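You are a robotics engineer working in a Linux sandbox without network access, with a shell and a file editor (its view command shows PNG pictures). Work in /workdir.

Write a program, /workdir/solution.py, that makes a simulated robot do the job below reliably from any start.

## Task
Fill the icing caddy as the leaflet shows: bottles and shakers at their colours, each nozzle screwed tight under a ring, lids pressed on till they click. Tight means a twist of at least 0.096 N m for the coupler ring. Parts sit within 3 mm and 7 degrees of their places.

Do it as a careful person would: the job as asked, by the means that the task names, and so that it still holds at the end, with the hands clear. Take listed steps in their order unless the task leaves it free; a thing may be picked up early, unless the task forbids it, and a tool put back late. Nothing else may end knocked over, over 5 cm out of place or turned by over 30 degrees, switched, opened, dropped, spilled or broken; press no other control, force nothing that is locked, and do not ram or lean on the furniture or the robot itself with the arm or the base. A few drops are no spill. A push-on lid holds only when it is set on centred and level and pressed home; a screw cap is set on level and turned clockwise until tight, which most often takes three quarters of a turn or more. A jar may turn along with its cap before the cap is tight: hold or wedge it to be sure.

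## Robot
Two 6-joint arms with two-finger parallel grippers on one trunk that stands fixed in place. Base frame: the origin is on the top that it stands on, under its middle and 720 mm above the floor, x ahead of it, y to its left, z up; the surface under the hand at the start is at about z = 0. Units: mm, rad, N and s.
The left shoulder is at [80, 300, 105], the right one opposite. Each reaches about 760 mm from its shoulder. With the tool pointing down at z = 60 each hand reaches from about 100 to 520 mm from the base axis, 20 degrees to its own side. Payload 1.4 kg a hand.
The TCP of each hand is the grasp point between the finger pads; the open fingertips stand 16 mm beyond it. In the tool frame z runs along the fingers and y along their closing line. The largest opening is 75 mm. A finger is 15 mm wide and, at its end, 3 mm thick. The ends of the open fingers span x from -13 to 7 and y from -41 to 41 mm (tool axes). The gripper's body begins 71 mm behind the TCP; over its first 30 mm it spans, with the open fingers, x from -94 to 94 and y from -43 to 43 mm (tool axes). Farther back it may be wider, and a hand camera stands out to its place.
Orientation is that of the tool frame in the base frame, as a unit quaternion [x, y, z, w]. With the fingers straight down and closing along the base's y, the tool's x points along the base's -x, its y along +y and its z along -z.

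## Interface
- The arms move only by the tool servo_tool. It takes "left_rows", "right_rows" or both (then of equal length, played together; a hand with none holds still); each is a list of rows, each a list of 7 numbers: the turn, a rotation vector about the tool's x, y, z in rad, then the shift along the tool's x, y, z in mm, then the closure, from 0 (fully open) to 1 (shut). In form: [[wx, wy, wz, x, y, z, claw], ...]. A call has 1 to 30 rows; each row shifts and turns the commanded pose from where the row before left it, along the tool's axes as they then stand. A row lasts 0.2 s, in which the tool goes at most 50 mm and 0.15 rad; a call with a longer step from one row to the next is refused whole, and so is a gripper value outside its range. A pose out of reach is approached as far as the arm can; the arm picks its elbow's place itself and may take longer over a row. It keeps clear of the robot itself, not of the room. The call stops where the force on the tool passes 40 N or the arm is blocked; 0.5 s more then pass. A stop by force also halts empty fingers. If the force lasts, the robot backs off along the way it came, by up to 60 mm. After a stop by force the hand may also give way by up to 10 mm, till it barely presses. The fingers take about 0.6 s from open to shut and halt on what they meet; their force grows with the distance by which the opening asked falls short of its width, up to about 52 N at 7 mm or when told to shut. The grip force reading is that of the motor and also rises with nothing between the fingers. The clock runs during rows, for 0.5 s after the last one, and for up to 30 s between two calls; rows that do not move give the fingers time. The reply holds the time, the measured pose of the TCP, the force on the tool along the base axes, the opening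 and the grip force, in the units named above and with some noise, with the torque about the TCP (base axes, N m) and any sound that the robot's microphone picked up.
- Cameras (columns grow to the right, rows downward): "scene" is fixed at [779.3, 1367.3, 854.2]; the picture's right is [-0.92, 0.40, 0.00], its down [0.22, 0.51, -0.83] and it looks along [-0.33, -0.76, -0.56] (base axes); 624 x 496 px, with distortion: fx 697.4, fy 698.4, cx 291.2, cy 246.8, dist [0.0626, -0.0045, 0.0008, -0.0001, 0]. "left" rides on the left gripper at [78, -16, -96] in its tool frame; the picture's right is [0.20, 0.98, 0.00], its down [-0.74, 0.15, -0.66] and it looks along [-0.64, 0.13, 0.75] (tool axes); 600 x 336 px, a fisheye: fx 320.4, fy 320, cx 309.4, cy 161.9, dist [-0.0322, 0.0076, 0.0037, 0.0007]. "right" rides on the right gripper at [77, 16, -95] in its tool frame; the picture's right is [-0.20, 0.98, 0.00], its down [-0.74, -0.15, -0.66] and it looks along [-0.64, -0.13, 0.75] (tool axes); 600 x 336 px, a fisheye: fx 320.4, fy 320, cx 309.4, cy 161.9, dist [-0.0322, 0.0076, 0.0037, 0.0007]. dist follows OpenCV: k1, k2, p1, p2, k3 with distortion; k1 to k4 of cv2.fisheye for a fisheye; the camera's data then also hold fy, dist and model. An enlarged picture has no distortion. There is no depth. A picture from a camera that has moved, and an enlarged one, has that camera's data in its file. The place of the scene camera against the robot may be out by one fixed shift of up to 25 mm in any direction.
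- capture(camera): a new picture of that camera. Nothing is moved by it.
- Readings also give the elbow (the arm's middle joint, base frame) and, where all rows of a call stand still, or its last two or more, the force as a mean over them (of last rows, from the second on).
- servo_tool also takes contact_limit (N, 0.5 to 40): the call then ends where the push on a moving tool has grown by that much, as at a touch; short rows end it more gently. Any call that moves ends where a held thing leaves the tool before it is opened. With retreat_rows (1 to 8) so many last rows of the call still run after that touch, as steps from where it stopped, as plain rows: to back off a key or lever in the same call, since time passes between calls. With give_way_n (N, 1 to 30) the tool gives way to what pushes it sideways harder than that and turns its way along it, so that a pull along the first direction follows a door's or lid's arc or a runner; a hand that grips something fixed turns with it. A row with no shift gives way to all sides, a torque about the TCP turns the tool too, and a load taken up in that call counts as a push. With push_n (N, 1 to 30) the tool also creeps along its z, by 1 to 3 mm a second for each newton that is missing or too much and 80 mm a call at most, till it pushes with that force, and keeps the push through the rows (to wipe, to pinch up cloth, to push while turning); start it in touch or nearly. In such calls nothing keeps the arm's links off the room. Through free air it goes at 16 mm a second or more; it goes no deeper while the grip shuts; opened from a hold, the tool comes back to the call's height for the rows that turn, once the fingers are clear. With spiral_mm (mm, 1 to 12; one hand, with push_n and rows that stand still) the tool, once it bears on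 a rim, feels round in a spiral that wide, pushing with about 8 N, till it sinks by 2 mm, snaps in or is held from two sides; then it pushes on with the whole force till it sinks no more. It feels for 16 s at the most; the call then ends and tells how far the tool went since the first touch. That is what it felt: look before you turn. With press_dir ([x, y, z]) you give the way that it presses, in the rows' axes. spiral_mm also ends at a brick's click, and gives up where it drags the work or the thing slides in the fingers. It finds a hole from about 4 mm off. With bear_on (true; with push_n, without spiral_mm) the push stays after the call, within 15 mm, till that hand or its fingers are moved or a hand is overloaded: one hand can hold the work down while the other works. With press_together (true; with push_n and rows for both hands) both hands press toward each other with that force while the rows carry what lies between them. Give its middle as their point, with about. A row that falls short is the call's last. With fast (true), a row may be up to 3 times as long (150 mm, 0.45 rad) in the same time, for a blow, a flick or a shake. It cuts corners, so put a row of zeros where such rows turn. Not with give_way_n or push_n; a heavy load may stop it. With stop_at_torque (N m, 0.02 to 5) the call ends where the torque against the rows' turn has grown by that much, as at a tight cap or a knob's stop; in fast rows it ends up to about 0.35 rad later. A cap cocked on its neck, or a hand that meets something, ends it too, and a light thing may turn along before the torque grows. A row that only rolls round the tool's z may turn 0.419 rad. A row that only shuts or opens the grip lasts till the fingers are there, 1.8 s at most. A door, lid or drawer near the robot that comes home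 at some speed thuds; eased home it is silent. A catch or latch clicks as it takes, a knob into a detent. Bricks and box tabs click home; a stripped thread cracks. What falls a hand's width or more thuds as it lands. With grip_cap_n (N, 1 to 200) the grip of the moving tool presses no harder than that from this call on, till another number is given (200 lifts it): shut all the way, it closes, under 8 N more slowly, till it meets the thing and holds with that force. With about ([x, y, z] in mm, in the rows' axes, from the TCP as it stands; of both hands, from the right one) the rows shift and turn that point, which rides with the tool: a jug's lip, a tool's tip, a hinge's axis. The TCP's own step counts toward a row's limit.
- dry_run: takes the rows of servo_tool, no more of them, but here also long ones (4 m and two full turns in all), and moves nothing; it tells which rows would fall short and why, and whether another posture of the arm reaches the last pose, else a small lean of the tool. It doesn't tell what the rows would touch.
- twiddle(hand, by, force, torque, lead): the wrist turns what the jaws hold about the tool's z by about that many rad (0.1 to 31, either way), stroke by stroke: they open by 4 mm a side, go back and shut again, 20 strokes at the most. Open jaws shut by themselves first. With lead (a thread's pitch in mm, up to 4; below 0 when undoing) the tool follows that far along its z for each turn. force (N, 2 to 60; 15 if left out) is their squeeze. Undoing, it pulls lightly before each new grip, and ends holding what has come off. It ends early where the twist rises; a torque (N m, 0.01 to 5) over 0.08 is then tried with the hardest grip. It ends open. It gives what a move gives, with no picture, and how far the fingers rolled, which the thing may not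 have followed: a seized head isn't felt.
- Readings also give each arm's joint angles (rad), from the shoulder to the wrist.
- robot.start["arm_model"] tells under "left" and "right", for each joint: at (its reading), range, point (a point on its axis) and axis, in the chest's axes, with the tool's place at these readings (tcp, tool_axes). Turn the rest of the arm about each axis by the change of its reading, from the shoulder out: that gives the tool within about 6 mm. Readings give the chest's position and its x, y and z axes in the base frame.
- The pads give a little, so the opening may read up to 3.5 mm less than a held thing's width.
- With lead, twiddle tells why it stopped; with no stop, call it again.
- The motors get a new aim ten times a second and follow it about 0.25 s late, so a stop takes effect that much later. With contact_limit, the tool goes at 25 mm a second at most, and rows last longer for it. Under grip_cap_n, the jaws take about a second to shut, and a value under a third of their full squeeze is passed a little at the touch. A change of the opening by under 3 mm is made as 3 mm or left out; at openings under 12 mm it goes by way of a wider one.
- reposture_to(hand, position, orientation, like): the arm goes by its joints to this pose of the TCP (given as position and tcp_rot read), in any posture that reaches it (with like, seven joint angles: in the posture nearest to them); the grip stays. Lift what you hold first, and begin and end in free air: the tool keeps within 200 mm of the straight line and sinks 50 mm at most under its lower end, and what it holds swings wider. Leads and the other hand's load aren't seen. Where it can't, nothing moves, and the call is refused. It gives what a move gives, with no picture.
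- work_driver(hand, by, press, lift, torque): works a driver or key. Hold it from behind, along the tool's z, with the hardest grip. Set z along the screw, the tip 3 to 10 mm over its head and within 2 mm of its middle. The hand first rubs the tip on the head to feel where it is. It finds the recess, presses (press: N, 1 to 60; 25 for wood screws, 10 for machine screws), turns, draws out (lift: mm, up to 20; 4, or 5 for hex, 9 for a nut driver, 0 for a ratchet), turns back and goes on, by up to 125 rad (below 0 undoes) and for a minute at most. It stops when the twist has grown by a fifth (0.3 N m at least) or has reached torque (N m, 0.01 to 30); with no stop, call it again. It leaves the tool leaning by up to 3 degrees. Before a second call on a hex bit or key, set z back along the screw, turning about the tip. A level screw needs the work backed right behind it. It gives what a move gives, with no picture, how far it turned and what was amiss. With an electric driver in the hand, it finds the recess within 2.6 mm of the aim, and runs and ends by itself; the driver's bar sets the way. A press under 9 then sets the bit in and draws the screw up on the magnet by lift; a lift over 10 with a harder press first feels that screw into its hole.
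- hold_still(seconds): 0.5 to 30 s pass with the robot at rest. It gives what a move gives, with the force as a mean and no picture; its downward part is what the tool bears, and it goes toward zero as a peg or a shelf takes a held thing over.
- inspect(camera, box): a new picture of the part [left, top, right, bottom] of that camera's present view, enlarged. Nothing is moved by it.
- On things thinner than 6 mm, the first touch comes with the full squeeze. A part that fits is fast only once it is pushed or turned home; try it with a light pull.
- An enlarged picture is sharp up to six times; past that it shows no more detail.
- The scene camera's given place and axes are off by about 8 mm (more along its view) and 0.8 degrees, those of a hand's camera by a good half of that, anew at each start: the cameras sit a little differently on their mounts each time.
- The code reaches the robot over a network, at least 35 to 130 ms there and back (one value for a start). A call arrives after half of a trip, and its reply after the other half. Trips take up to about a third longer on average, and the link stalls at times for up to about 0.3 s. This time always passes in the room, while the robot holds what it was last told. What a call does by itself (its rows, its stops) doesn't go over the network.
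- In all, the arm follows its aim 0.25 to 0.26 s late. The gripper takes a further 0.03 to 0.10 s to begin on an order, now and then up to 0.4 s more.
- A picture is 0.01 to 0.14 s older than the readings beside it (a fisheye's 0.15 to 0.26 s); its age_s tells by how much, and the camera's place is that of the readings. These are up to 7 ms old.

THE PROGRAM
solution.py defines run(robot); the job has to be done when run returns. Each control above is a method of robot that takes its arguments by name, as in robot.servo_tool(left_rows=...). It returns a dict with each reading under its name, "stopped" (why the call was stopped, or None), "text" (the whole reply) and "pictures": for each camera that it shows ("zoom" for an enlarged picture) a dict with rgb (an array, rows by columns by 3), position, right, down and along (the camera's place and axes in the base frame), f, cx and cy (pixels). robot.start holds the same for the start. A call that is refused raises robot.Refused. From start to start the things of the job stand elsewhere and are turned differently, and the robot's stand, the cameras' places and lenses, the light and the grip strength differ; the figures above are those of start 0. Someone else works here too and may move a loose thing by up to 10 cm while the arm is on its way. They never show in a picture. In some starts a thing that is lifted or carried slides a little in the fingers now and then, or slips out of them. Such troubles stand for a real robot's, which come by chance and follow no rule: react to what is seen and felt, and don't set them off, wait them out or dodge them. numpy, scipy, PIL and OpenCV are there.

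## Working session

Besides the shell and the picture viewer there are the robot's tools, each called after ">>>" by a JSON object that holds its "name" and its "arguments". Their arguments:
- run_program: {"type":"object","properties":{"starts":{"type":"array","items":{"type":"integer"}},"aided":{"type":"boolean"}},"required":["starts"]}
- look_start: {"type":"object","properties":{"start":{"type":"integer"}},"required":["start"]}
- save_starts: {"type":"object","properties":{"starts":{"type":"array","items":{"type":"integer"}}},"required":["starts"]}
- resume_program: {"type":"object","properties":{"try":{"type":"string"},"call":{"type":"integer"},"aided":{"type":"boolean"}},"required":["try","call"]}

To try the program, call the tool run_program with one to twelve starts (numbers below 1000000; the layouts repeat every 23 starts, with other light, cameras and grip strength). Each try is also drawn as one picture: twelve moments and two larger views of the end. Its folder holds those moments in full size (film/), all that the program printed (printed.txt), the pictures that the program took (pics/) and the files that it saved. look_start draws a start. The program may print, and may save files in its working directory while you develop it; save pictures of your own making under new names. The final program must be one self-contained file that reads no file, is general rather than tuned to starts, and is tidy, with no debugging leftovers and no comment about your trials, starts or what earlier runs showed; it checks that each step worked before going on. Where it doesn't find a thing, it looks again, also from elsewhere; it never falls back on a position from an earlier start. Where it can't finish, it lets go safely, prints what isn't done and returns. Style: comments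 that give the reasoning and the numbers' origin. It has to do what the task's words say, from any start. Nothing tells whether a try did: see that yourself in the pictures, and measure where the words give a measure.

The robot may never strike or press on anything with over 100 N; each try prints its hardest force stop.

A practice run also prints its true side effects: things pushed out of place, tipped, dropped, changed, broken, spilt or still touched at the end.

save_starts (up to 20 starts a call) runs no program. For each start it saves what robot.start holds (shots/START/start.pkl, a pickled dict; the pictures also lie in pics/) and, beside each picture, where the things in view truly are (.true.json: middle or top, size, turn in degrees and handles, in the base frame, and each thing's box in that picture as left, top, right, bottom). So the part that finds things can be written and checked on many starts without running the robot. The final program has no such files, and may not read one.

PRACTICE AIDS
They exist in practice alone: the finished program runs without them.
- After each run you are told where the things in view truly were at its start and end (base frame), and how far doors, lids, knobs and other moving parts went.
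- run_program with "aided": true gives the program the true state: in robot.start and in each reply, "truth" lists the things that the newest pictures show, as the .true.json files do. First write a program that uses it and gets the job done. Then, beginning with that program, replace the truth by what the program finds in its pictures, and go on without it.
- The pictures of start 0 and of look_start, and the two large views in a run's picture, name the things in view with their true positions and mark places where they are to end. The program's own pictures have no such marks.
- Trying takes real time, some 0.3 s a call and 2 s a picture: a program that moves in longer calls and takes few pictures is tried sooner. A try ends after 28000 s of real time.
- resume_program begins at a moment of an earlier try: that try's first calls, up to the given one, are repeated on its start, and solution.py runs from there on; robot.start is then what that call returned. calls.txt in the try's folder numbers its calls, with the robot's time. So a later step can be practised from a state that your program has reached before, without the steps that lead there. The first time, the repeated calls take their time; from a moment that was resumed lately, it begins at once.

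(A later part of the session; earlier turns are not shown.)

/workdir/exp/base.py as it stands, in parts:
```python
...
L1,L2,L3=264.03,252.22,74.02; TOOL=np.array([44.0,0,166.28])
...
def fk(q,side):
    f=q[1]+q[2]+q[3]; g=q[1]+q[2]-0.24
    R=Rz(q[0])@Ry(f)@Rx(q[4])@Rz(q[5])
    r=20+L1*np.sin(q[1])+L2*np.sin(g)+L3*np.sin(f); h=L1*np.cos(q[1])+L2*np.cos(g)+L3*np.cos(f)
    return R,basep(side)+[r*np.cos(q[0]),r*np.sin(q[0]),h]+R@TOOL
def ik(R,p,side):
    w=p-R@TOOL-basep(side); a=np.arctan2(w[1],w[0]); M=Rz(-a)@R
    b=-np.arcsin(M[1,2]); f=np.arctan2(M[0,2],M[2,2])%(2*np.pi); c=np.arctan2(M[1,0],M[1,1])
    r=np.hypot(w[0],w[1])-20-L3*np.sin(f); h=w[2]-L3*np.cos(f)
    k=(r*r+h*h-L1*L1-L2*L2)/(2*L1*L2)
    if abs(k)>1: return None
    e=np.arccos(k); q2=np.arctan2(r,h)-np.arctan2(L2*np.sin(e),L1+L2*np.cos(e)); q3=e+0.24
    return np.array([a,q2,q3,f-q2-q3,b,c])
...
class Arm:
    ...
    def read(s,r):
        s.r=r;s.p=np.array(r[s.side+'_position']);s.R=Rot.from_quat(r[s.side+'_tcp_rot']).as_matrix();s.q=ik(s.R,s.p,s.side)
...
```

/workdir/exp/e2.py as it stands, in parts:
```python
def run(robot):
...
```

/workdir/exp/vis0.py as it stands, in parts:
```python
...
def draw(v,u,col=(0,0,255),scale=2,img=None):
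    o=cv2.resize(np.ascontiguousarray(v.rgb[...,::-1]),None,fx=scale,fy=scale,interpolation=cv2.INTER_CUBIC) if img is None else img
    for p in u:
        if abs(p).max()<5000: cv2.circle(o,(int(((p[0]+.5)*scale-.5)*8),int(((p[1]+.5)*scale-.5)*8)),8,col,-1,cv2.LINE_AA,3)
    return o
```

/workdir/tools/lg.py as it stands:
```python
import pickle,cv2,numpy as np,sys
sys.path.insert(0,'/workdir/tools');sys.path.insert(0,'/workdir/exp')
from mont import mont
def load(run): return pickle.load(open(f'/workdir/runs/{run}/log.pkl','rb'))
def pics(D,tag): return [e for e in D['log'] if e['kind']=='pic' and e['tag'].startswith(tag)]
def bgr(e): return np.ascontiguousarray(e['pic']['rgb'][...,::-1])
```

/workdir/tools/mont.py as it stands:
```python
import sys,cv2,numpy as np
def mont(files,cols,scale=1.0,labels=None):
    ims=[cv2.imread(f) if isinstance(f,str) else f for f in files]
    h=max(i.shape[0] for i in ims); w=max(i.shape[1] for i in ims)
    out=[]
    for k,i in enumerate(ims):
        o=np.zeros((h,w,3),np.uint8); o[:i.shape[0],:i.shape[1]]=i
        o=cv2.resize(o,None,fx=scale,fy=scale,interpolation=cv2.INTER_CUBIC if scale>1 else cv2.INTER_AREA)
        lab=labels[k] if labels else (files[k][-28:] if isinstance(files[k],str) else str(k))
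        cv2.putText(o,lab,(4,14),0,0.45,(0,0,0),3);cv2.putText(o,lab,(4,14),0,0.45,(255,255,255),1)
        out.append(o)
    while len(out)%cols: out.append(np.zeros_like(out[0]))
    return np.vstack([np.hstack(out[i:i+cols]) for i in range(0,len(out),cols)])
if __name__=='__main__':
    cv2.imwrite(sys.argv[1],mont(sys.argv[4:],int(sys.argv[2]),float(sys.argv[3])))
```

View /workdir/v/a.png

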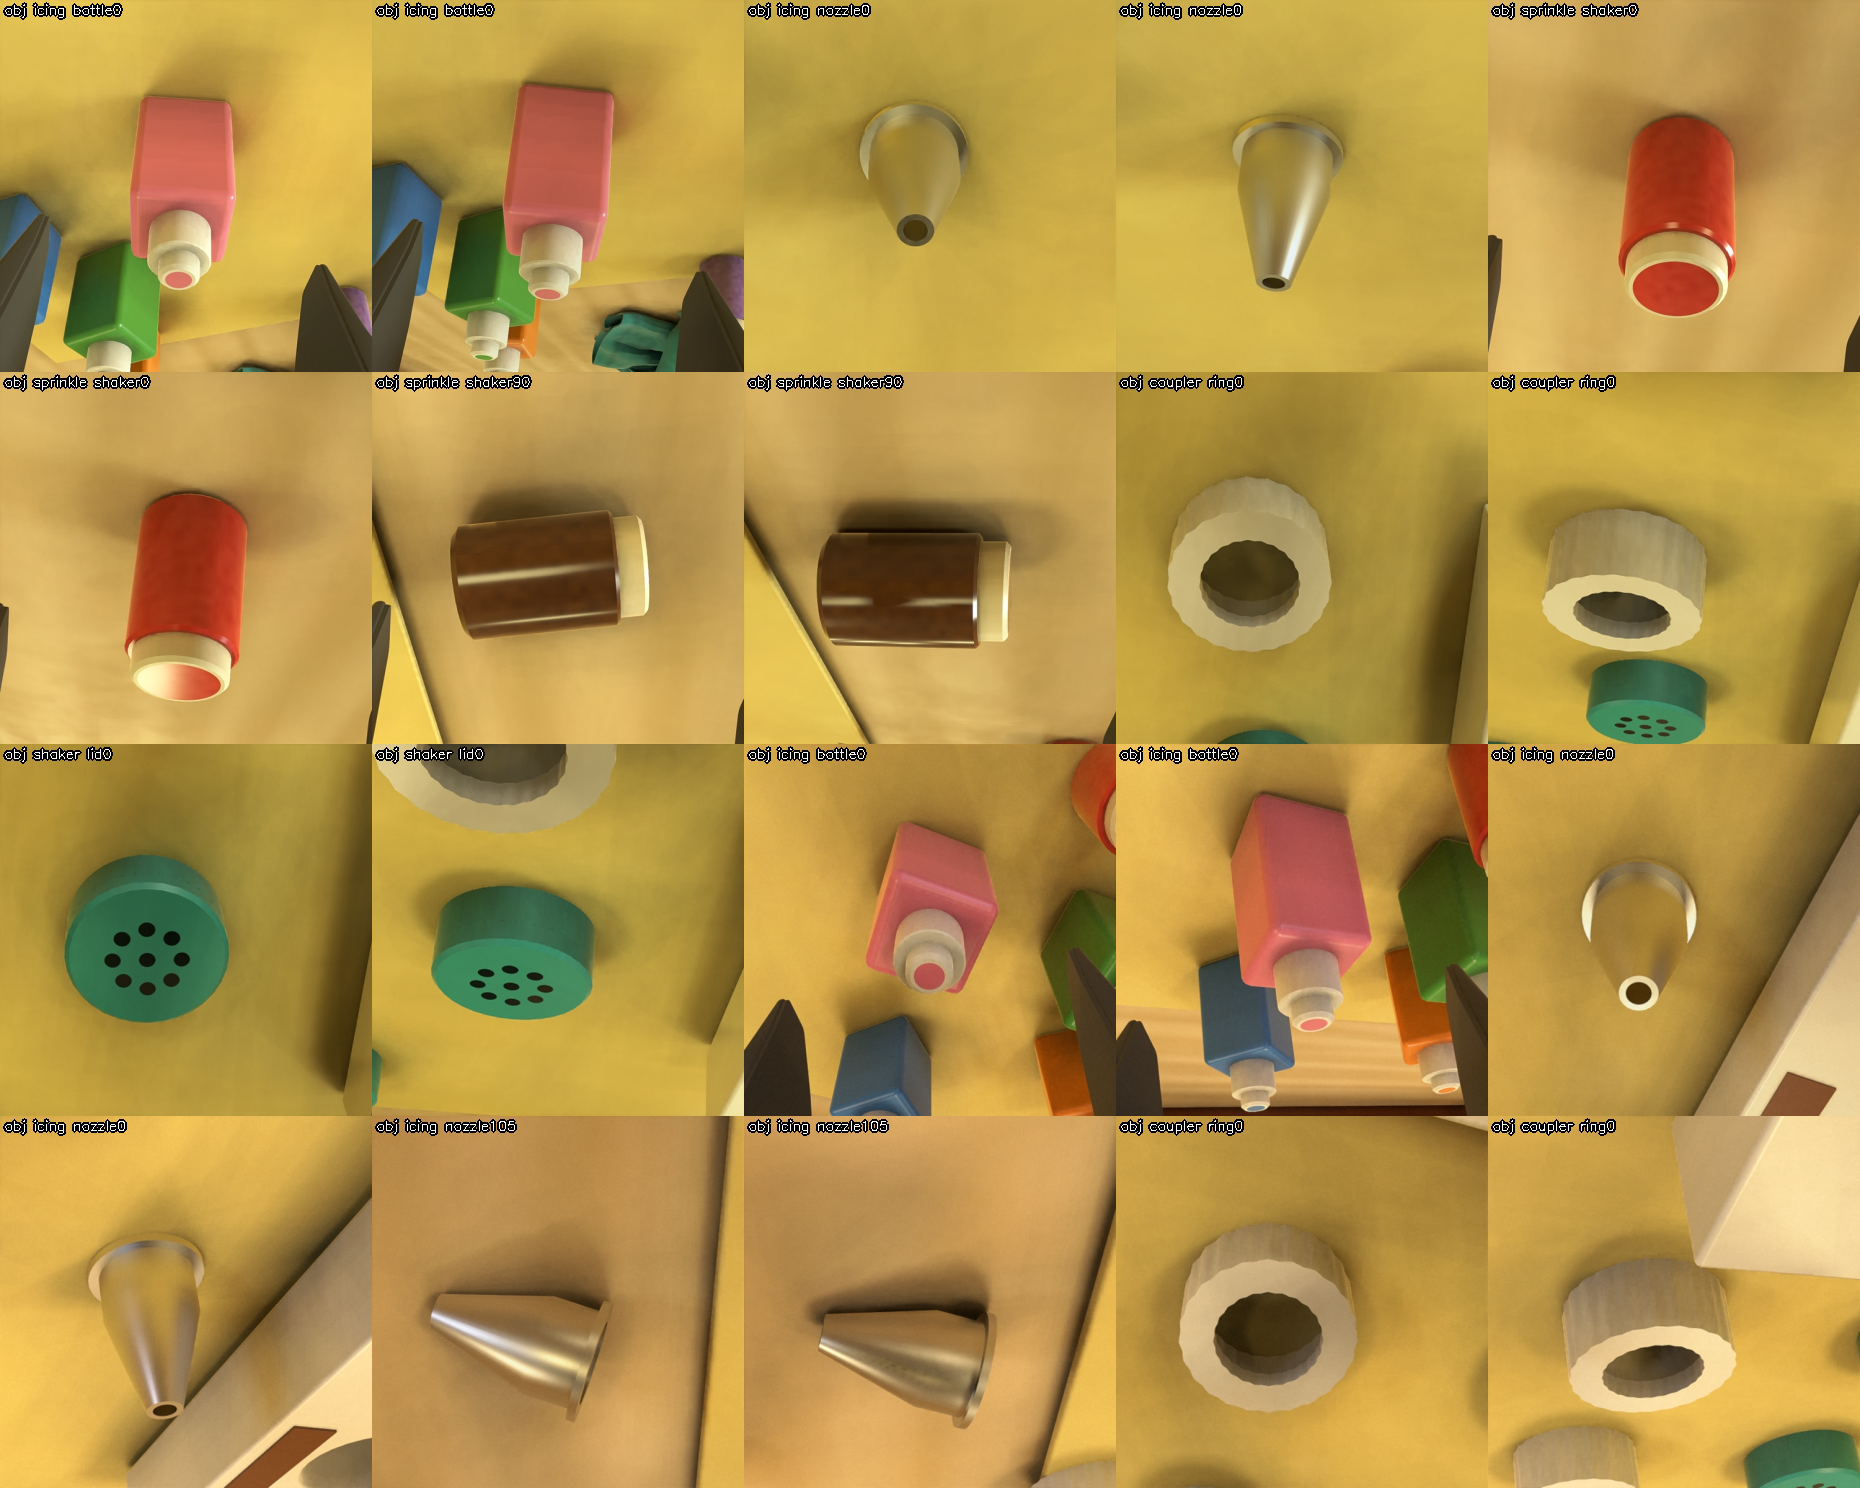

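View /workdir/v/b.png

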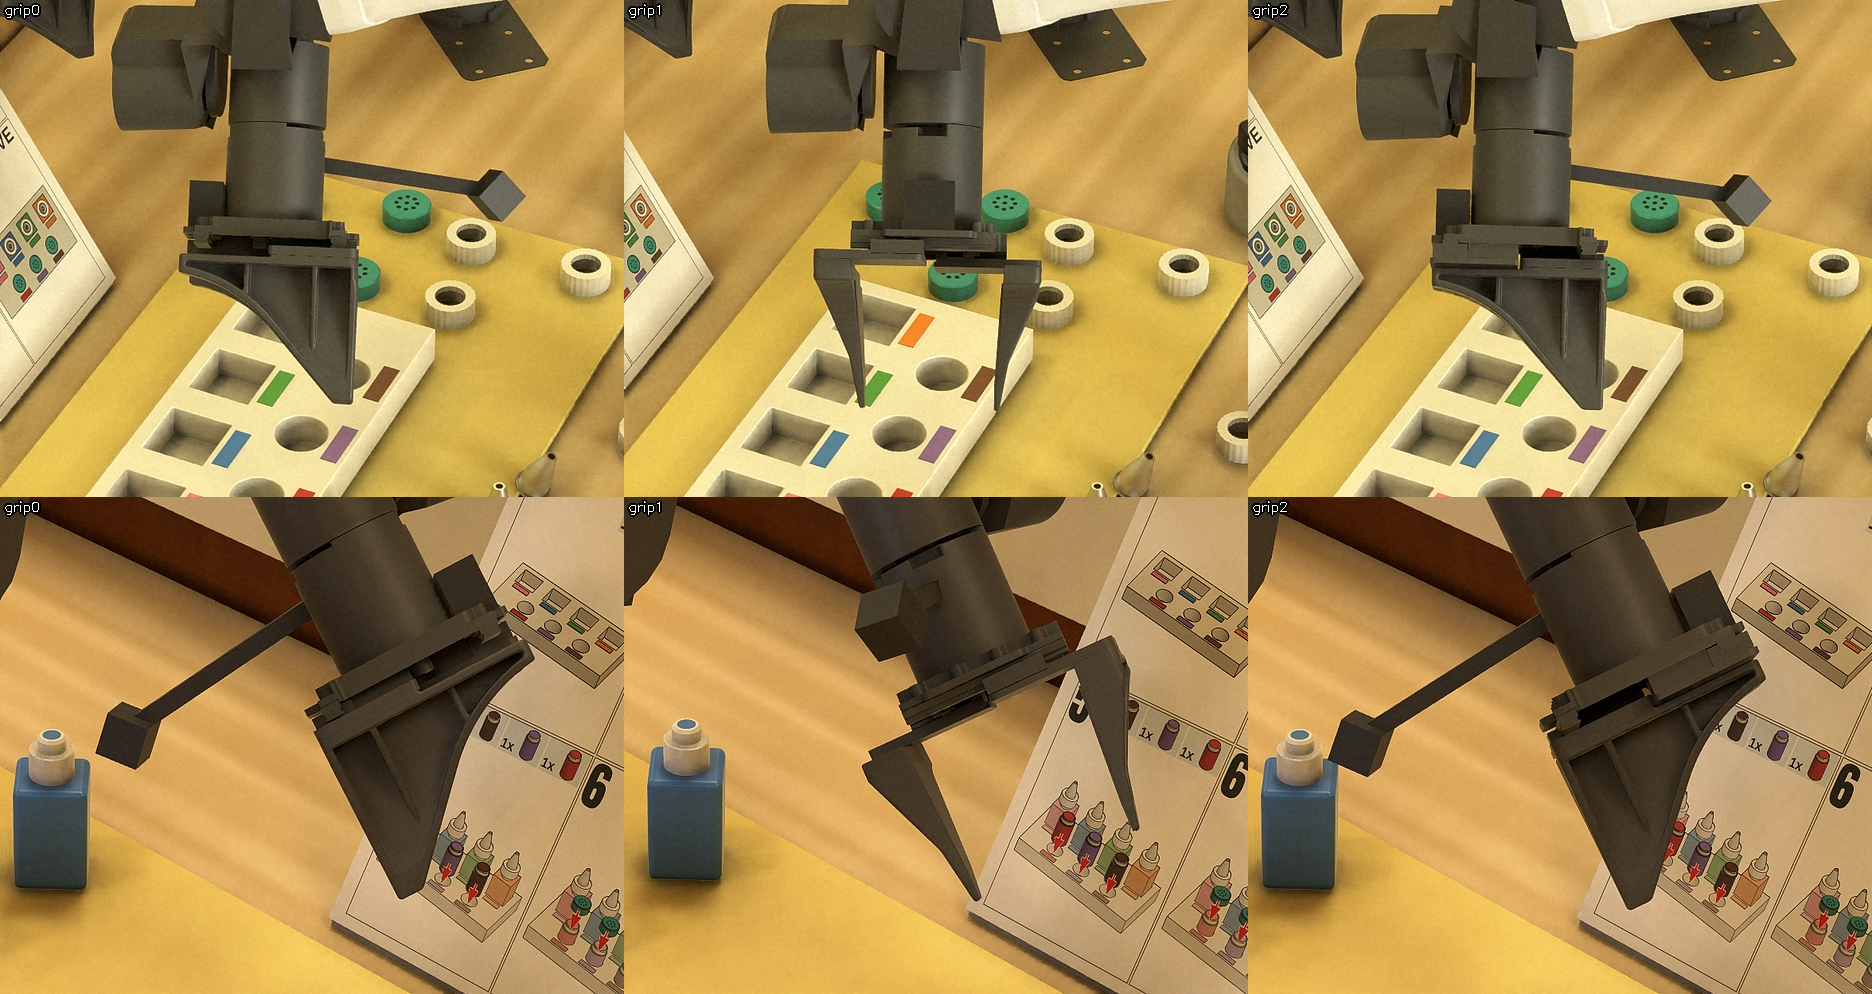

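```bash
cd /workdir
python3 - <<'E'
import sys;sys.path.insert(0,'tools');sys.path.insert(0,'exp')
from a1 import *
np.set_printoptions(precision=1)
def grav(q,side):
    def U(q):
        f=q[1]+q[2]+q[3];g=q[1]+q[2]-.24;R,p=fk(q,side)
        e=L1*np.cos(q[1]);w=e+L2*np.cos(g);w5=w+L3*np.cos(f)
        return 9.81e-3*(1.47*e*.5+0.98*(e+(w-e)*.5)+.47*(w+(w5-w)*.8)+.4*w5+.5*((p+R@[-40,0,-95])[2]-105))
    return np.array([-(U(q+1e-4*x)-U(q))/1e-4 for x in np.eye(6)])
for run,side in(('008_start3','left'),('008_start2','right')):
    D=load(run);pq=None;rows=[]
    for e in D['log']:
        if e['kind']!='move':continue
        r=e['r'];q=ik(Rot.from_quat(r[side+'_tcp_rot']).as_matrix(),np.array(r[side+'_position']),side);qc=ik(e['cR'],e['cp'],side)
        if pq is not None:
            rows.append((q-pq,qc-q,grav(q,side),q))
        else: print('first',(qc-q)*1000)
        pq=q
    dq,lag,g,Q=map(np.array,zip(*rows))
    for j in range(6):
        k=abs(dq[:,j])>.02;s=np.sign(dq[k,j]);A=np.c_[np.ones(k.sum()),s,g[k,j],s*abs(g[k,j])]
        for cols in([0,1],[0,1,2,3]):
            x=np.linalg.lstsq(A[:,cols],lag[k,j]*1000,rcond=1e-4)[0];print(run,j,k.sum(),x,'rms',(A[:,cols]@x-lag[k,j]*1000).std().round(1),end=' | ')
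        print()
    if side=='left':
        for r in rows[:22]:print(r[0]*1000,r[1]*1000,r[2][1:4])
E
```

```text
first [-0.4 -0.2  0.2 -0.1  0.  -0.4]
008_start3 0 10 [2.  4.1] rms 4.2 | 008_start3 0 10 [2.  4.1 0.  0. ] rms 4.2 | 
008_start3 1 19 [ 2.7 14.2] rms 5.7 | 008_start3 1 19 [11.4 16.9 -1.3 -0.2] rms 5.0 | 
008_start3 2 32 [ 0.6 13.8] rms 10.6 | 008_start3 2 32 [-16.  -14.6   3.3   5.7] rms 10.4 | 
008_start3 3 29 [-3.2 21.9] rms 7.0 | 008_start3 3 29 [-0.2 16.4 -4.  12.2] rms 6.3 | 
008_start3 4 2 [ 0.1 23.2] rms 0.0 | 008_start3 4 2 [ 0.7 22.7 -2.3  2.5] rms 0.0 | 
008_start3 5 5 [-0.2 11.8] rms 2.9 | 008_start3 5 5 [   0.7   12.7  130.3 -142.8] rms 2.7 | 
[  -0.1 -188.5   84.7  -79.1    2.4    0.1] [  0.1 -11.5  15.3 -20.9  -2.4  -0.1] [6.4 4.8 0.2]
[ -896.3   614.   -913.2   160.4     4.7 -1065.4] [ 7.1  4.5 17.9 -3.6 -1.8 -7.7] [10.4  4.6  0.4]
[  0.    0.3  44.5 -12.2   0.3  -3.6] [  7.1 -14.2  30.  -29.6  -2.   -4. ] [10.5  4.7  0.3]
[  0.6   0.  -42.3   9.6  -2.7   0.6] [ 6.5  4.3 15.8 -1.1  0.6 -4.6] [10.5  4.6  0.4]
[   2.6 -442.1  787.5 -550.4    5.     1.4] [  3.9 -15.5  23.7 -34.3  -4.4  -6. ] [8.1 5.2 0.6]
[  0.2   0.8  41.1 -48.4  -1.3   0.3] [  3.7 -17.2  18.5 -20.9  -3.1  -6.3] [8.2 5.2 0.6]
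[-0.1 -0.6 -0.1 -1.2  0.2 -0.1] [  3.7 -15.7 -17.2  15.3  -3.3  -6.2] [8.2 5.2 0.6]
[-132.3  146.6 -107.8  475.6   -2.6   -2.6] [ -5.   18.3 -15.   14.7  -0.6  -3.7] [8.6 4.6 0. ]
[   1.2 -632.7  617.3 -494.8    3.9    1.9] [ -6.2  -9.6  12.2 -24.4  -4.5  -5.6] [4.3 5.2 0.6]
[  -0.3    6.4  210.8 -235.6   -1.5   -0. ] [ -5.9  15.2   9.4 -27.9  -3.   -5.5] [4.3 5.1 0.6]
[  -2.3    0.6 -181.1  184.4    1.2   -0.5] [ -3.7 -16.5 -17.5  26.8  -4.2  -5. ] [4.4 5.2 0.6]
[  593.1   902.7 -1145.2   468.3    -5.5     3.2] [ 0.8 16.  -9.8 10.8  1.3 -8.2] [10.6  4.9  0.4]
[  -0.1 -360.1  465.4 -323.5    1.2   -1. ] [  0.9 -12.3  30.  -32.4   0.   -7.2] [8.6 5.2 0.6]
[   2.     0.7  188.2 -188.3    2.9    1.2] [ -1.1  -8.9  19.3 -25.9  -2.8  -8.4] [8.6 5.2 0.6]
[   0.2   -0.2 -141.7  133.5    0.6   -0.7] [ -1.3 -12.8 -16.5  22.3  -3.4  -7.8] [8.6 5.2 0.6]
[-198.9   62.8   -6.6  467.9   -5.2   -3.3] [ -2.1  22.3 -13.5  10.2   1.7  -4.5] [8.4 4.6 0. ]
[   3.3 -646.6  637.2 -501.1    6.2    4.9] [ -5.4  -9.4  14.1 -25.3  -4.5  -9.4] [4.1 5.2 0.6]
[  -7.     8.   200.9 -229.5    0.3   -2. ] [  1.6  10.4  14.7 -25.1  -4.8  -7.4] [4.1 5.1 0.7]
[  -1.1   -0.7 -177.9  184.3   -2.4   -2.4] [  2.6 -16.8  -8.8  19.9  -2.4  -5. ] [4.1 5.2 0.6]
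[-1480.3   295.2  -373.    609.2     4.1   -13.8] [ -1.5  27.6 -30.   15.3  -6.5   8.9] [ 5.8  4.6 -0. ]
[  -2.3   33.   209.3 -233.4    0.5   -2.2] [  0.8  18.5   5.4 -20.   -6.9  11.1] [ 6.   4.5 -0. ]
[  -0.4    1.1 -214.2  227.5   -1.     1.4] [  1.2  -6.5 -25.1  21.1  -6.    9.7] [ 6.1  4.6 -0. ]
first [-0.8 -0.4  0.7 -0.2  0.  -0.8]
008_start2 0 9 [-0.8  3.5] rms 1.6 | 008_start2 0 9 [-0.8  3.5  0.   0. ] rms 1.6 | 
008_start2 1 16 [1.1 9.5] rms 5.8 | 008_start2 1 16 [ 3.2  2.1 -0.7  1.4] rms 4.3 | 
008_start2 2 22 [-2.8 17.8] rms 8.7 | 008_start2 2 22 [-35.8  -6.1   6.7   4.8] rms 8.3 | 
008_start2 3 23 [-3.5 20.4] rms 7.4 | 008_start2 3 23 [-0.9 16.5 -5.   9.8] rms 6.8 | 
008_start2 4 5 [-3.7 15.4] rms 13.4 | 008_start2 4 5 [-17.9   4.7 -94.2  64.8] rms 0.5 | 
008_start2 5 4 [-0.8 20. ] rms 2.7 | 008_start2 5 4 [ -31.8   -7.2 3130.  2276. ] rms 0.0 | 
```

```bash
cd /workdir; python3 - <<'E'
import sys;sys.path.insert(0,'tools')
from lg import *
E=pics(load('008_start3'),'finger');F=pics(load('008_start2'),'finger')
def g(e):
    o=(255*(bgr(e)/255.)**.65).astype('u1');o=cv2.resize(o,None,fx=1.5,fy=1.5,interpolation=cv2.INTER_CUBIC);return o[:800]
print([(e['r']['left_opening'],e['pic']['f'],e['pic']['rgb'].shape) for e in E])
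cv2.imwrite('v/a.png',np.hstack([g(E[2]),g(F[2])]))
E
```

```text
[(0.0, 394.8, (600, 600, 3)), (18.9, 394.8, (600, 600, 3)), (37.1, 394.8, (600, 600, 3)), (56.0, 394.8, (600, 600, 3)), (74.9, 394.8, (600, 600, 3))]
```

View /workdir/v/a.png

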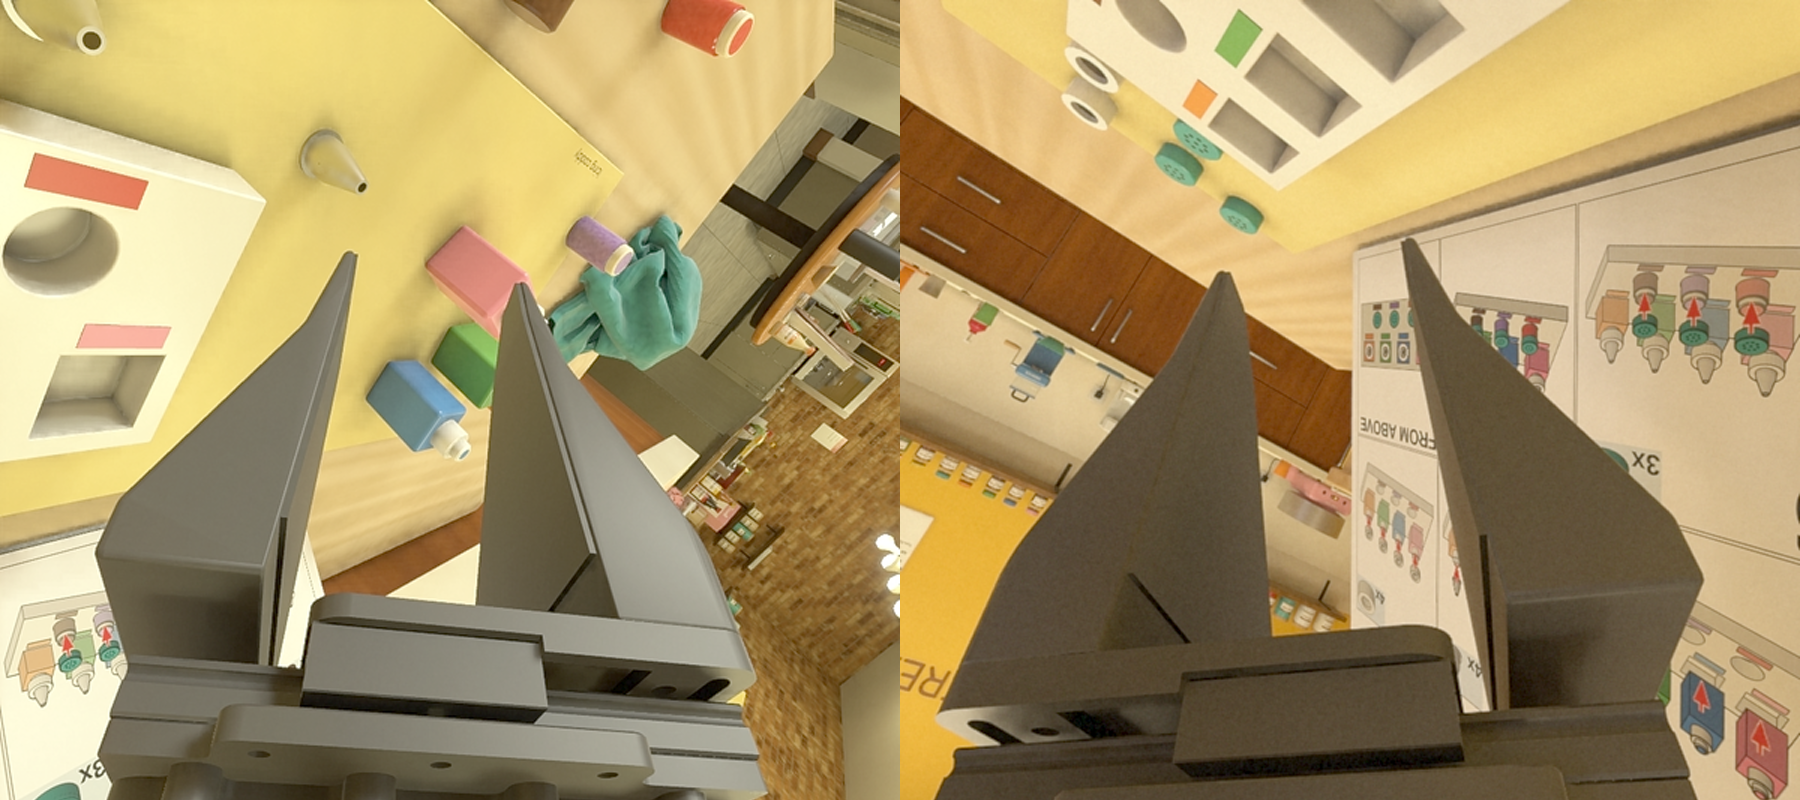

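```bash
cd /workdir; cat > src/a_geometry.py <<'E'
import itertools

import cv2
import numpy as np
from scipy.optimize import linear_sum_assignment
from scipy.spatial.transform import Rotation

# ---------------------------------------------------------------------------------------------
# Geometry. A pose is a 4 x 4 matrix; lengths are in mm and angles in rad. A "step" is a small
# change of a pose: a rotation vector about the pose's own origin, then a shift (parent's axes).
# ---------------------------------------------------------------------------------------------
DEG = np.pi / 180
UP = np.array([0.0, 0.0, 1.0])


def norm(v):
    return np.linalg.norm(v, axis=-1)


def unit(v):
    v = np.asarray(v, float)
    return v / np.maximum(norm(v), 1e-12)[..., None]


def wrap(angle, period=2 * np.pi):
    return (angle + period / 2) % period - period / 2


def bearing(v):
    return np.arctan2(v[1], v[0])


def heading(angle):
    return np.array([np.cos(angle), np.sin(angle), 0.0])


def rotation(vector):
    return cv2.Rodrigues(np.asarray(vector, float))[0]


def about(axis, angle):
    """Rotation about coordinate axis 0, 1 or 2; the angle may be an array."""
    c, s = np.cos(angle), np.sin(angle)
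    i, j = (axis + 1) % 3, (axis + 2) % 3
    R = np.zeros(np.shape(angle) + (3, 3))
    R[..., axis, axis] = 1
    R[..., i, i], R[..., i, j], R[..., j, i], R[..., j, j] = c, -s, s, c
    return R


def turn_onto(a, b):
    """The least rotation that takes the unit vector a onto b."""
    axis = np.cross(a, b)
    if norm(axis) < 1e-9:
        axis = np.cross(a, [0.6, 0.8, 0.0] if abs(a[2]) > 0.5 else UP)
    return rotation(unit(axis) * np.arctan2(norm(np.cross(a, b)), a @ b))


def pose(R=np.eye(3), p=(0.0, 0.0, 0.0)):
    R, p = np.asarray(R), np.asarray(p)
    T = np.zeros(np.broadcast_shapes(R.shape[:-2], p.shape[:-1]) + (4, 4))
    T[..., :3, :3], T[..., :3, 3], T[..., 3, 3] = R, p, 1
    return T


def inverse(T):
    return pose(T[:3, :3].T, -T[:3, :3].T @ T[:3, 3])


def apply(T, points):
    return np.asarray(points, float) @ T[:3, :3].T + T[:3, 3]


def shifted(T, shift):
    T = T.copy()
    T[..., :3, 3] += shift
    return T


def stepped(T, step):
    return pose(rotation(step[:3]) @ T[:3, :3], T[:3, 3] + step[3:])


def step_between(A, B):
    turn = Rotation.from_matrix(B[:3, :3] @ A[:3, :3].T).as_rotvec()
    return np.r_[turn, B[:3, 3] - A[:3, 3]]


def lean(T):
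    """Angle between a pose's z axis and the vertical."""
    return np.arccos(np.clip(T[2, 2], -1, 1))


def spread(tilt=0.0, spin=0.0, across=0.0, height=0.0):
    """Covariance of a step from its standard deviations, in degrees and mm."""
    return np.diag(np.square([tilt * DEG, tilt * DEG, spin * DEG, across, across, height]))


def in_axes(covariance, R):
    """A step's covariance after its axes have been turned by R."""
    B = np.kron(np.eye(2), R)
    return B @ covariance @ B.T


def box_distance(points, half):
    d = np.abs(points) - half
    return norm(np.maximum(d, 0)) + np.minimum(d.max(-1), 0)


def segment_distance(points, a, b):
    t = np.clip((points - a) @ (b - a) / ((b - a) @ (b - a)), 0, 1)
    return norm(points - a - t[..., None] * (b - a))


def polygon_distance(points, corners):
    """Signed distance of plane points from a polygon, negative inside."""
    distance = np.full(points.shape[:-1], np.inf)
    inside = np.zeros(points.shape[:-1], bool)
    x, y = points[..., 0], points[..., 1]
    for a, b in zip(corners, np.roll(corners, -1, 0)):
        distance = np.minimum(distance, segment_distance(points, a, b))
        if a[1] != b[1]:
            crossing = a[0] + (y - a[1]) * (b[0] - a[0]) / (b[1] - a[1])
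            inside ^= ((a[1] > y) != (b[1] > y)) & (x < crossing)
    return np.where(inside, -distance, distance)
E
cat > src/c_vision.py <<'E'


# ---------------------------------------------------------------------------------------------
# Pictures, and the fit of a shape's edges to a picture
# ---------------------------------------------------------------------------------------------
def camera_pose(picture):
    """The pose that a picture's data give; the axes are rounded there, so they are squared up."""
    U, _, Vt = np.linalg.svd(np.c_[picture["right"], picture["down"], picture["along"]])
    return pose(U @ Vt, picture["position"])


class View:
    """A picture with its lens. Points are in the camera's frame."""

    def __init__(self, picture, scale=1.0):
        self.given = camera_pose(picture)
        self.model, self.dist = picture.get("model"), picture.get("dist")
        self.rgb = picture["rgb"].astype(np.float32)
        self.f = np.array([picture["f"], picture.get("fy", picture["f"])], float)
        self.centre = np.array([picture["cx"], picture["cy"]], float)
        self.size = np.array(self.rgb.shape[1::-1])
        if scale < 0.95:
            size = np.round(self.size * scale).astype(int)
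            self.rgb = cv2.resize(self.rgb, tuple(size), interpolation=cv2.INTER_AREA)
            self.f = self.f * size / self.size
            self.centre = (self.centre + 0.5) * size / self.size - 0.5
            self.size = size
        # Logarithmic brightness makes an edge in the shade count like one in the light.
        self.image = cv2.GaussianBlur(100 * np.log(self.rgb + 40), (0, 0), 0.8)
        self.maps = {}

    def pixel(self, points):
        x, y, z = np.moveaxis(points, -1, 0)
        k = self.dist
        if self.model == "fisheye":
            r = np.maximum(np.hypot(x, y), 1e-9)
            angle = np.arctan2(r, z)
            a = np.minimum(angle, 1.3) ** 2
            gain = angle / r * (1 + a * (k[0] + a * (k[1] + a * (k[2] + a * k[3]))))
        else:
            gain = 1 / np.maximum(z, 1e-3)
            if self.model:  # the tangential terms come to less than half a pixel
                a = np.minimum((x * x + y * y) * gain * gain, 2)
                gain = gain * (1 + a * (k[0] + a * (k[1] + a * k[4])))
        return np.stack([x * gain, y * gain], -1) * self.f + self.centre

    def ray(self, pixels):
        """Directions through pixels of an enlarged picture, which has no distortion."""
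        xy = (np.asarray(pixels, float) - self.centre) / self.f
        return unit(np.concatenate([xy, np.ones_like(xy[..., :1])], -1))

    def holds(self, pixels, border=3):
        return ((pixels > border) & (pixels < self.size - 1 - border)).all(-1)

    def sample(self, layer, pixels):
        grid = pixels.astype(np.float32).reshape(-1, pixels.shape[-2], 2)
        values = cv2.remap(layer, grid, None, cv2.INTER_LINEAR, borderMode=cv2.BORDER_REPLICATE)
        return values.reshape(pixels.shape[:-1] + layer.shape[2:])

    def edge_maps(self, slack):
        """For 8 directions, how surely (0 to 1) such an edge lies within slack pixels."""
        if not self.maps:
            gx, gy = cv2.Sobel(self.image, -1, 1, 0) / 8, cv2.Sobel(self.image, -1, 0, 1) / 8
            xx, xy, yy = (gx * gx).sum(2), (gx * gy).sum(2), (gy * gy).sum(2)
            power = xx + yy + 1e-6
            # Most of a picture is plain, so a low quantile of the gradient measures the grain.
            self.faint = max(1.2, 3 * np.sqrt(np.quantile(power[::3, ::3], 0.35)))
            sure = power / (power + self.faint ** 2)
            along = [((xx - yy) * np.cos(a) + 2 * xy * np.sin(a)) / power
                     for a in np.arange(8) * np.pi / 4]
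            self.maps[0] = np.float32([np.clip(c, 0, 1) ** 3 * sure for c in along])
        if slack not in self.maps:
            disc = cv2.getStructuringElement(cv2.MORPH_ELLIPSE, (2 * slack + 1,) * 2)
            self.maps[slack] = np.stack([
                cv2.GaussianBlur(cv2.dilate(m * m, disc), (0, 0), 0.5 * slack)
                for m in self.maps[0]])
        return self.maps[slack]

    def support(self, pixels, normals, slack):
        """The edge maps' values at pixels, each for the direction of its normal."""
        way = np.round(np.arctan2(normals[:, 1], normals[:, 0]) * 8 / np.pi).astype(int) % 8
        at = np.clip(np.round(pixels).astype(int), 0, self.size - 1)
        return self.edge_maps(slack)[way, at[..., 1], at[..., 0]]

    def seek(self, pixels, normals, reach):
        """Offset along each normal of the likeliest edge within reach, and its weight."""
        self.edge_maps(0)
        offsets = np.arange(-reach - 1, reach + 1.01, 0.5)
        line = pixels[:, None] + offsets[:, None] * normals[:, None]
        along = (normals[:, ::-1] * [1, -1])[:, None]
        profile = sum(self.sample(self.image, line + d * along) for d in (-2, 0, 2)) / 3
        slope, offsets = norm(profile[:, 2:] - profile[:, :-2]), offsets[1:-1]
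        before, here, after = slope[:, :-2], slope[:, 1:-1], slope[:, 2:]
        merit = ((here >= before) & (here > after)) * np.sqrt(here) \
            * np.exp(-0.5 * (offsets[1:-1] / reach) ** 2)
        best = np.arange(len(pixels)), merit.argmax(1)
        a, b, c = before[best], here[best], after[best]
        offset = offsets[1:-1][best[1]] + 0.25 * (a - c) / np.minimum(a - 2 * b + c, -1e-6)
        found = merit[best] > 0
        return offset * found, found * b * b / (b * b + self.faint ** 2)


class Fit:
    """Fits a shape's pose in a camera's frame, given a guess and that guess's covariance.

    hidden(points) tells which points other things cover. Afterwards: pose, score (0 to 1, the
    share of the outline in view that lies on edges), shown (the share that is in view), and the
    measurement in information form (information, pull) about the guess.
    """

    GRID = 3000  # the most poses that the coarse search tries

    def __init__(self, view, shape, guess, covariance, hidden=None, tries=4):
        self.view, self.shape, self.guess, self.hidden = view, shape, guess, hidden
        values, vectors = np.linalg.eigh(covariance)
        self.root = vectors * np.sqrt(np.maximum(values, 1e-14))
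        self.pose, self.score, self.shown, self.merit = guess, 0.0, 0.0, -1.0
        for start, reach in self.search(tries):
            self.refine(start, reach)

    def outline(self, T):
        points, tangents = self.shape.outline(inverse(T)[:3, 3])
        total = len(points)
        points, tangents = apply(T, points), tangents @ T[:3, :3].T
        keep = self.view.holds(self.view.pixel(points))
        if self.hidden and keep.any():
            keep[keep] = ~self.hidden(points[keep])
        points, tangents = points[keep], tangents[keep]
        way = unit(self.view.pixel(points + 0.05 * tangents) - self.view.pixel(points))
        return points, way[:, ::-1] * [-1, 1], len(points) / max(total, 1)

    def flow(self, T, points):
        """The points' pixels, and how these move with a step of the pose."""
        pixels = self.view.pixel(points)
        shift = np.stack([self.view.pixel(points + 0.01 * e) - pixels for e in np.eye(3)], -1) * 100
        return pixels, np.concatenate([np.cross((points - T[:3, 3])[:, None], shift), shift], -1)

    def search(self, tries):
        """The best distinct poses on a grid that covers three standard deviations."""
        points, normals, _ = self.outline(self.guess)
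        if len(points) < 12:
            return []
        points, normals = (a[::1 + len(points) // 110] for a in (points, normals))
        pixels, flow = self.flow(self.guess, points)
        flow = flow @ self.root
        across = np.einsum("ni,nij->nj", normals, flow) / np.sqrt(len(points))
        _, sigmas, ways = np.linalg.svd(across, full_matrices=False)
        slack = 1
        while np.prod(2 * np.floor(3 * sigmas / (1.5 * slack) + 0.3) + 1) > self.GRID:
            slack += 1
        counts = np.floor(3 * sigmas / (1.5 * slack) + 0.3)
        cells = np.array(list(itertools.product(*(np.arange(-n, n + 1) for n in counts))))
        z = cells * (1.5 * slack / np.maximum(sigmas, 1e-6)) @ ways
        cells, z = cells[norm(z) < 3.6], z[norm(z) < 3.6]
        moved = pixels + (z @ flow.reshape(-1, 6).T).reshape(len(z), -1, 2)
        merit = self.view.support(moved, normals, slack).mean(1) * (1 - 0.01 * norm(z) ** 2)
        starts = []
        while len(starts) < tries and merit.max() > 0:
            best = merit.argmax()
            starts.append((z[best], 2 * slack + 1))
            merit[norm(cells - cells[best]) < 2.1] = 0
        return starts

    def refine(self, z, reach):
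        """Pull the outline onto the nearest edges, with a reach that shrinks to two pixels."""
        T = stepped(self.guess, self.root @ z)
        reaches = [reach * 0.7 ** k for k in range(12) if reach * 0.7 ** k > 2] + [2, 2]
        for reach in reaches:
            points, normals, shown = self.outline(T)
            if len(points) < 12:
                return
            pixels, flow = self.flow(T, points)
            offset, sure = self.view.seek(pixels, normals, reach)
            J = np.einsum("ni,nij->nj", normals, flow)
            change = np.zeros(6)
            for _ in range(3):
                miss = offset - J @ self.root @ change
                # Neighbouring points err alike: all count as at most 60 points good to a pixel.
                weight = sure / (1 + (3 * miss / reach) ** 2) * min(1, 60 / len(points))
                H, g = J.T @ (J * weight[:, None]), J.T @ (weight * offset)
                change = np.linalg.solve(self.root.T @ H @ self.root + np.eye(6),
                                         self.root.T @ g - z)
            before, z = self.root @ z, z + change
            T = stepped(self.guess, self.root @ z)
        on_edge = self.view.support(pixels + offset[:, None] * normals, normals, 0)
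        score = np.mean(on_edge * np.exp(-0.5 * (miss / 1.0) ** 2))
        merit = score * (1 - 0.006 * z @ z)
        if merit > self.merit:
            self.pose, self.score, self.shown, self.merit = T, score, shown, merit
            self.information, self.pull = H, g + H @ before
E
cat > exp/shapes0.py <<'E'
def line(a, b, pitch):
    a, b = np.asarray(a, float), np.asarray(b, float)
    count = max(1, round(norm(b - a) / pitch))
    along = (np.arange(count)[:, None] + 0.5) / count
    return a + along * (b - a), np.tile(unit(b - a), (count, 1))
def circle(radius, centre, count):
    a = np.arange(count) * 2 * np.pi / count
    out = np.c_[np.cos(a), np.sin(a), 0 * a]
    return centre + radius * out, np.cross(UP, out)
def joined(edges):
    return tuple(np.vstack(part) for part in zip(*edges))
class Fing:
    def __init__(s,V,w): s.V,s.w=V,w
    def outline(s,eye):
        E=[];A,B,C,D,Ee,F=s.V
        for sg in(1,-1):
            m=lambda p:np.array([p[0],sg*(p[1]+s.w/2),p[2]])
            for a,b,n,t0,t1 in((A,B,12,.1,.9),(B,C,20,.05,.9),(D,Ee,24,.05,.85),(A,F,3,.2,.8),(F,D,4,.2,.8)):
                t=np.linspace(t0,t1,n)[:,None];E.append((m(a)+(m(b)-m(a))*t,np.tile(unit(m(b)-m(a)),(n,1))))
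        return joined(E)
E
cat > exp/f1.py <<'E'
import sys;sys.path.insert(0,'tools')
from lg import *
for f in('src/a_geometry.py','src/c_vision.py','exp/shapes0.py'):exec(open(f).read())
from vis0 import draw
np.set_printoptions(precision=2,suppress=True,linewidth=200)
def mount(st,side):
    m=st['arm_model'][side];U,_,Vt=np.linalg.svd(np.array(m['tool_axes']).T)
    return inverse(pose(U@Vt,np.array(m['tcp'])+[0,0,105]))@camera_pose(st['pictures'][side])
G=[]
for s in range(40):
    st=pickle.load(open(f'shots/{s}/start.pkl','rb'))
    for side in('left','right'):G.append(dict(name=(s,side),M=mount(st,side),views=[(View(st['pictures'][side]),75.)]))
for run,side in(('008_start3','left'),('008_start2','right'),('007_start8','left')):
    D=load(run);g=[g for g in G if g['name']==(int(run.split('t')[-1]),side)][0]
    g['views']+=[(View(e['pic']),e['r'][side+'_opening']) for e in pics(D,'finger') if e['r'][side+'_opening']>30]
V=np.array([(5,2.5,16),(6,8.5,-12),(8,25,-53),(-5,0,16),(-49,2,-39),(5,0,16)],float);V0=V.copy()
S=np.diag([.008**2]*3+[16.]*3)
for outer in range(7):
    A=np.diag(1/np.array([[3,1,.05],[3,3,3],[3,3,3],[3,.1,.05],[3,3,.3],[3,.1,.05]]).ravel()**2);b=A@(V0-V).ravel();sc=[];X=[]
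    for g in G:
        T0=inverse(g['M'])
        if outer<4 or g['sc']<.4: f=Fit(g['views'][0][0],Fing(V,75),T0,S*(1.5 if outer<2 else 1));g['T']=f.pose;g['sc']=f.score
        T=g['T'];sc.append(g['sc'])
        for it in range(2):
          H=np.zeros((24,24));r=np.zeros(24)
          for v,w in g['views']:
            P,Tn=Fing(V,w).outline(0);Pc=apply(T,P);f.view=v;u,fl=f.flow(T,Pc);way=unit(v.pixel(Pc+.05*Tn@T[:3,:3].T)-u);n=way[:,::-1]*[-1,1]
            off,sure=v.seek(u,n,5 if outer<4 else 3);J=np.einsum('ni,nij->nj',n,fl)
            Js=np.stack([(((Fing(V+.01*e.reshape(6,3),w).outline(0)[0]-P)@T[:3,:3].T)*J[:,3:]).sum(1)*100 for e in np.eye(18)],1) if it else np.zeros((len(P),18))
            J=np.c_[J,Js];wt=sure/(1+(off/(2 if outer<4 else 1))**2)*v.holds(u);H+=J.T@(J*wt[:,None]);r+=J.T@(wt*off)
          x=step_between(T0,T);Si=np.linalg.inv(S);H[:6,:6]+=Si;r[:6]-=Si@x;Hi=np.linalg.inv(H[:6,:6])
          if not it:T=stepped(T,Hi@r[:6])
        g['T']=T;g['Hi'],g['B'],g['r']=Hi,H[:6,6:],r[:6]
        if g['sc']>np.quantile([h.get('sc',0) for h in G],.2): A+=H[6:,6:]-H[6:,:6]@Hi@H[:6,6:];b+=r[6:]-H[6:,:6]@Hi@r[:6]
    dv=np.linalg.solve(A,b);V=V+dv.reshape(6,3)
    for g in G:g['T']=stepped(g['T'],g['Hi']@(g['r']-g['B']@dv));X.append(step_between(g['M'],inverse(g['T'])))
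    X=np.array(X)*[57.3,57.3,57.3,1,1,1];print(np.quantile(sc,[.05,.25,.5,.9]),V.ravel())
for k in(0,1):print('mean',X[k::2].mean(0),'std',X[k::2].std(0),'given mean',np.mean([g['M'][:3,3] for g in G[k::2]],0),np.std([g['M'][:3,3] for g in G[k::2]],0),'true std',np.std([inverse(g['T'])[:3,3] for g in G[k::2]],0))
for g,x in zip(G,X):
    if len(g['views'])>1:print(g['name'],x)
print(X[:16],norm(X[:,3:]))
ims=[draw(v,v.pixel(apply(g['T'],Fing(V,w).outline(0)[0])),scale=1) for g in (G[6],G[5]) for v,w in g['views'][1:4:2]]
cv2.imwrite('v/a.png',mont([i[120:500] for i in ims],2,1.3))
E
time python3 exp/f1.py 2>&1 | tail -45
```

```text
[0.62 0.67 0.69 0.73] [  6.53   2.69  15.98   6.87   7.25 -11.34   6.51  25.02 -53.07  -5.15  -0.15  15.99 -53.14   2.07 -38.97   6.07   0.14  16.03]
[0.75 0.78 0.81 0.85] [  6.73   2.59  16.     6.96   7.26 -11.33   6.44  25.09 -52.95  -5.51  -0.18  15.96 -53.71   2.21 -38.96   6.21   0.1   16.03]
[0.75 0.78 0.81 0.85] [  6.64   2.57  16.01   6.85   7.25 -11.3    6.4   25.01 -52.98  -5.79  -0.18  15.96 -53.97   2.25 -38.96   6.12   0.08  16.03]
[0.75 0.78 0.81 0.85] [  6.78   2.57  16.01   6.98   7.24 -11.28   6.54  25.01 -52.98  -5.7   -0.18  15.95 -53.8    2.25 -38.96   6.25   0.08  16.03]
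[0.75 0.78 0.81 0.85] [  6.76   2.56  16.01   6.92   7.25 -11.26   6.59  24.94 -53.01  -5.8   -0.18  15.96 -53.77   2.24 -38.96   6.22   0.07  16.02]
[0.75 0.78 0.81 0.85] [  6.76   2.55  16.01   6.92   7.25 -11.24   6.59  24.94 -53.01  -5.81  -0.18  15.96 -53.76   2.24 -38.96   6.23   0.07  16.02]
[0.75 0.78 0.81 0.85] [  6.77   2.55  16.01   6.92   7.25 -11.24   6.6   24.94 -53.01  -5.82  -0.18  15.96 -53.76   2.24 -38.96   6.23   0.07  16.02]
mean [-0.05  0.06 -0.01  0.23  0.62  0.21] std [0.28 0.27 0.23 4.08 3.3  4.48] given mean [ 78.18 -16.21 -95.16] [0.18 0.14 0.23] true std [4.09 3.27 4.42]
mean [-0.16 -0.01 -0.2  -0.21 -0.48  1.17] std [0.23 0.29 0.23 4.89 2.61 4.46] given mean [ 78.16  16.27 -96.87] [0.62 0.31 0.59] true std [4.58 2.49 4.14]
(2, 'right') [-0.1  -0.04 -0.21 -7.    1.08  5.21]
(3, 'left') [-0.19  0.19 -0.42  0.88 -0.98 -4.42]
(8, 'left') [ 0.48 -0.24 -0.21  0.83 -1.7  -3.89]
[[ 0.01 -0.09  0.23 -1.11 -0.77 -5.17]
 [-0.18  0.05  0.13 11.43  1.55 -5.7 ]
 [ 0.29 -0.23  0.03 -7.54  8.2   4.76]
 [-0.06  0.2  -0.37 -1.36  0.53  4.99]
 [-0.17 -0.12 -0.02  4.36  0.88 -3.45]
 [-0.1  -0.04 -0.21 -7.    1.08  5.21]
 [-0.19  0.19 -0.42  0.88 -0.98 -4.42]
 [-0.38 -0.18 -0.04 -5.05 -0.72  1.76]
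 [ 0.47  0.64 -0.17  5.67 -0.48 -5.3 ]
 [ 0.08 -0.04 -0.   -0.84 -3.92 -0.71]
 [-0.32 -0.29  0.21 -5.84 -2.05  6.5 ]
 [-0.08 -0.35 -0.5   3.5   0.17 -0.66]
 [ 0.31 -0.11 -0.15 -4.27  1.14  1.29]
 [-0.03 -0.3  -0.08  1.32 -4.09 -1.47]
 [-0.16 -0.3  -0.39 -3.4   1.39  1.3 ]
 [ 0.25 -0.06 -0.36  5.35  2.77 -3.22]] [ 5.34 12.86 12.12  5.2   5.63  8.79  4.62  5.39  7.77  4.07  8.98  3.57  4.61  4.54  3.9   6.83  4.32  4.17  9.92  2.81  5.48  7.9   3.01  5.08  5.82  0.84  4.66  7.98  7.   12.31  6.58  3.38  4.2
  8.32  9.99  7.16  5.7   4.95 11.71 10.71  4.25  5.24  5.57  3.41  3.58 14.24  7.5  13.   12.03  6.24  6.02  6.45  7.74  4.86  2.47  3.97  5.09  4.71  6.17  7.43  4.86  4.49  7.55 10.49  3.49  2.47
  8.1   4.15 10.41  6.79  3.56  6.6   7.84  4.8   4.95  4.88 10.03 11.54  5.75  8.09]
real	0m39.212s
user	0m31.318s
sys	0m4.027s
```

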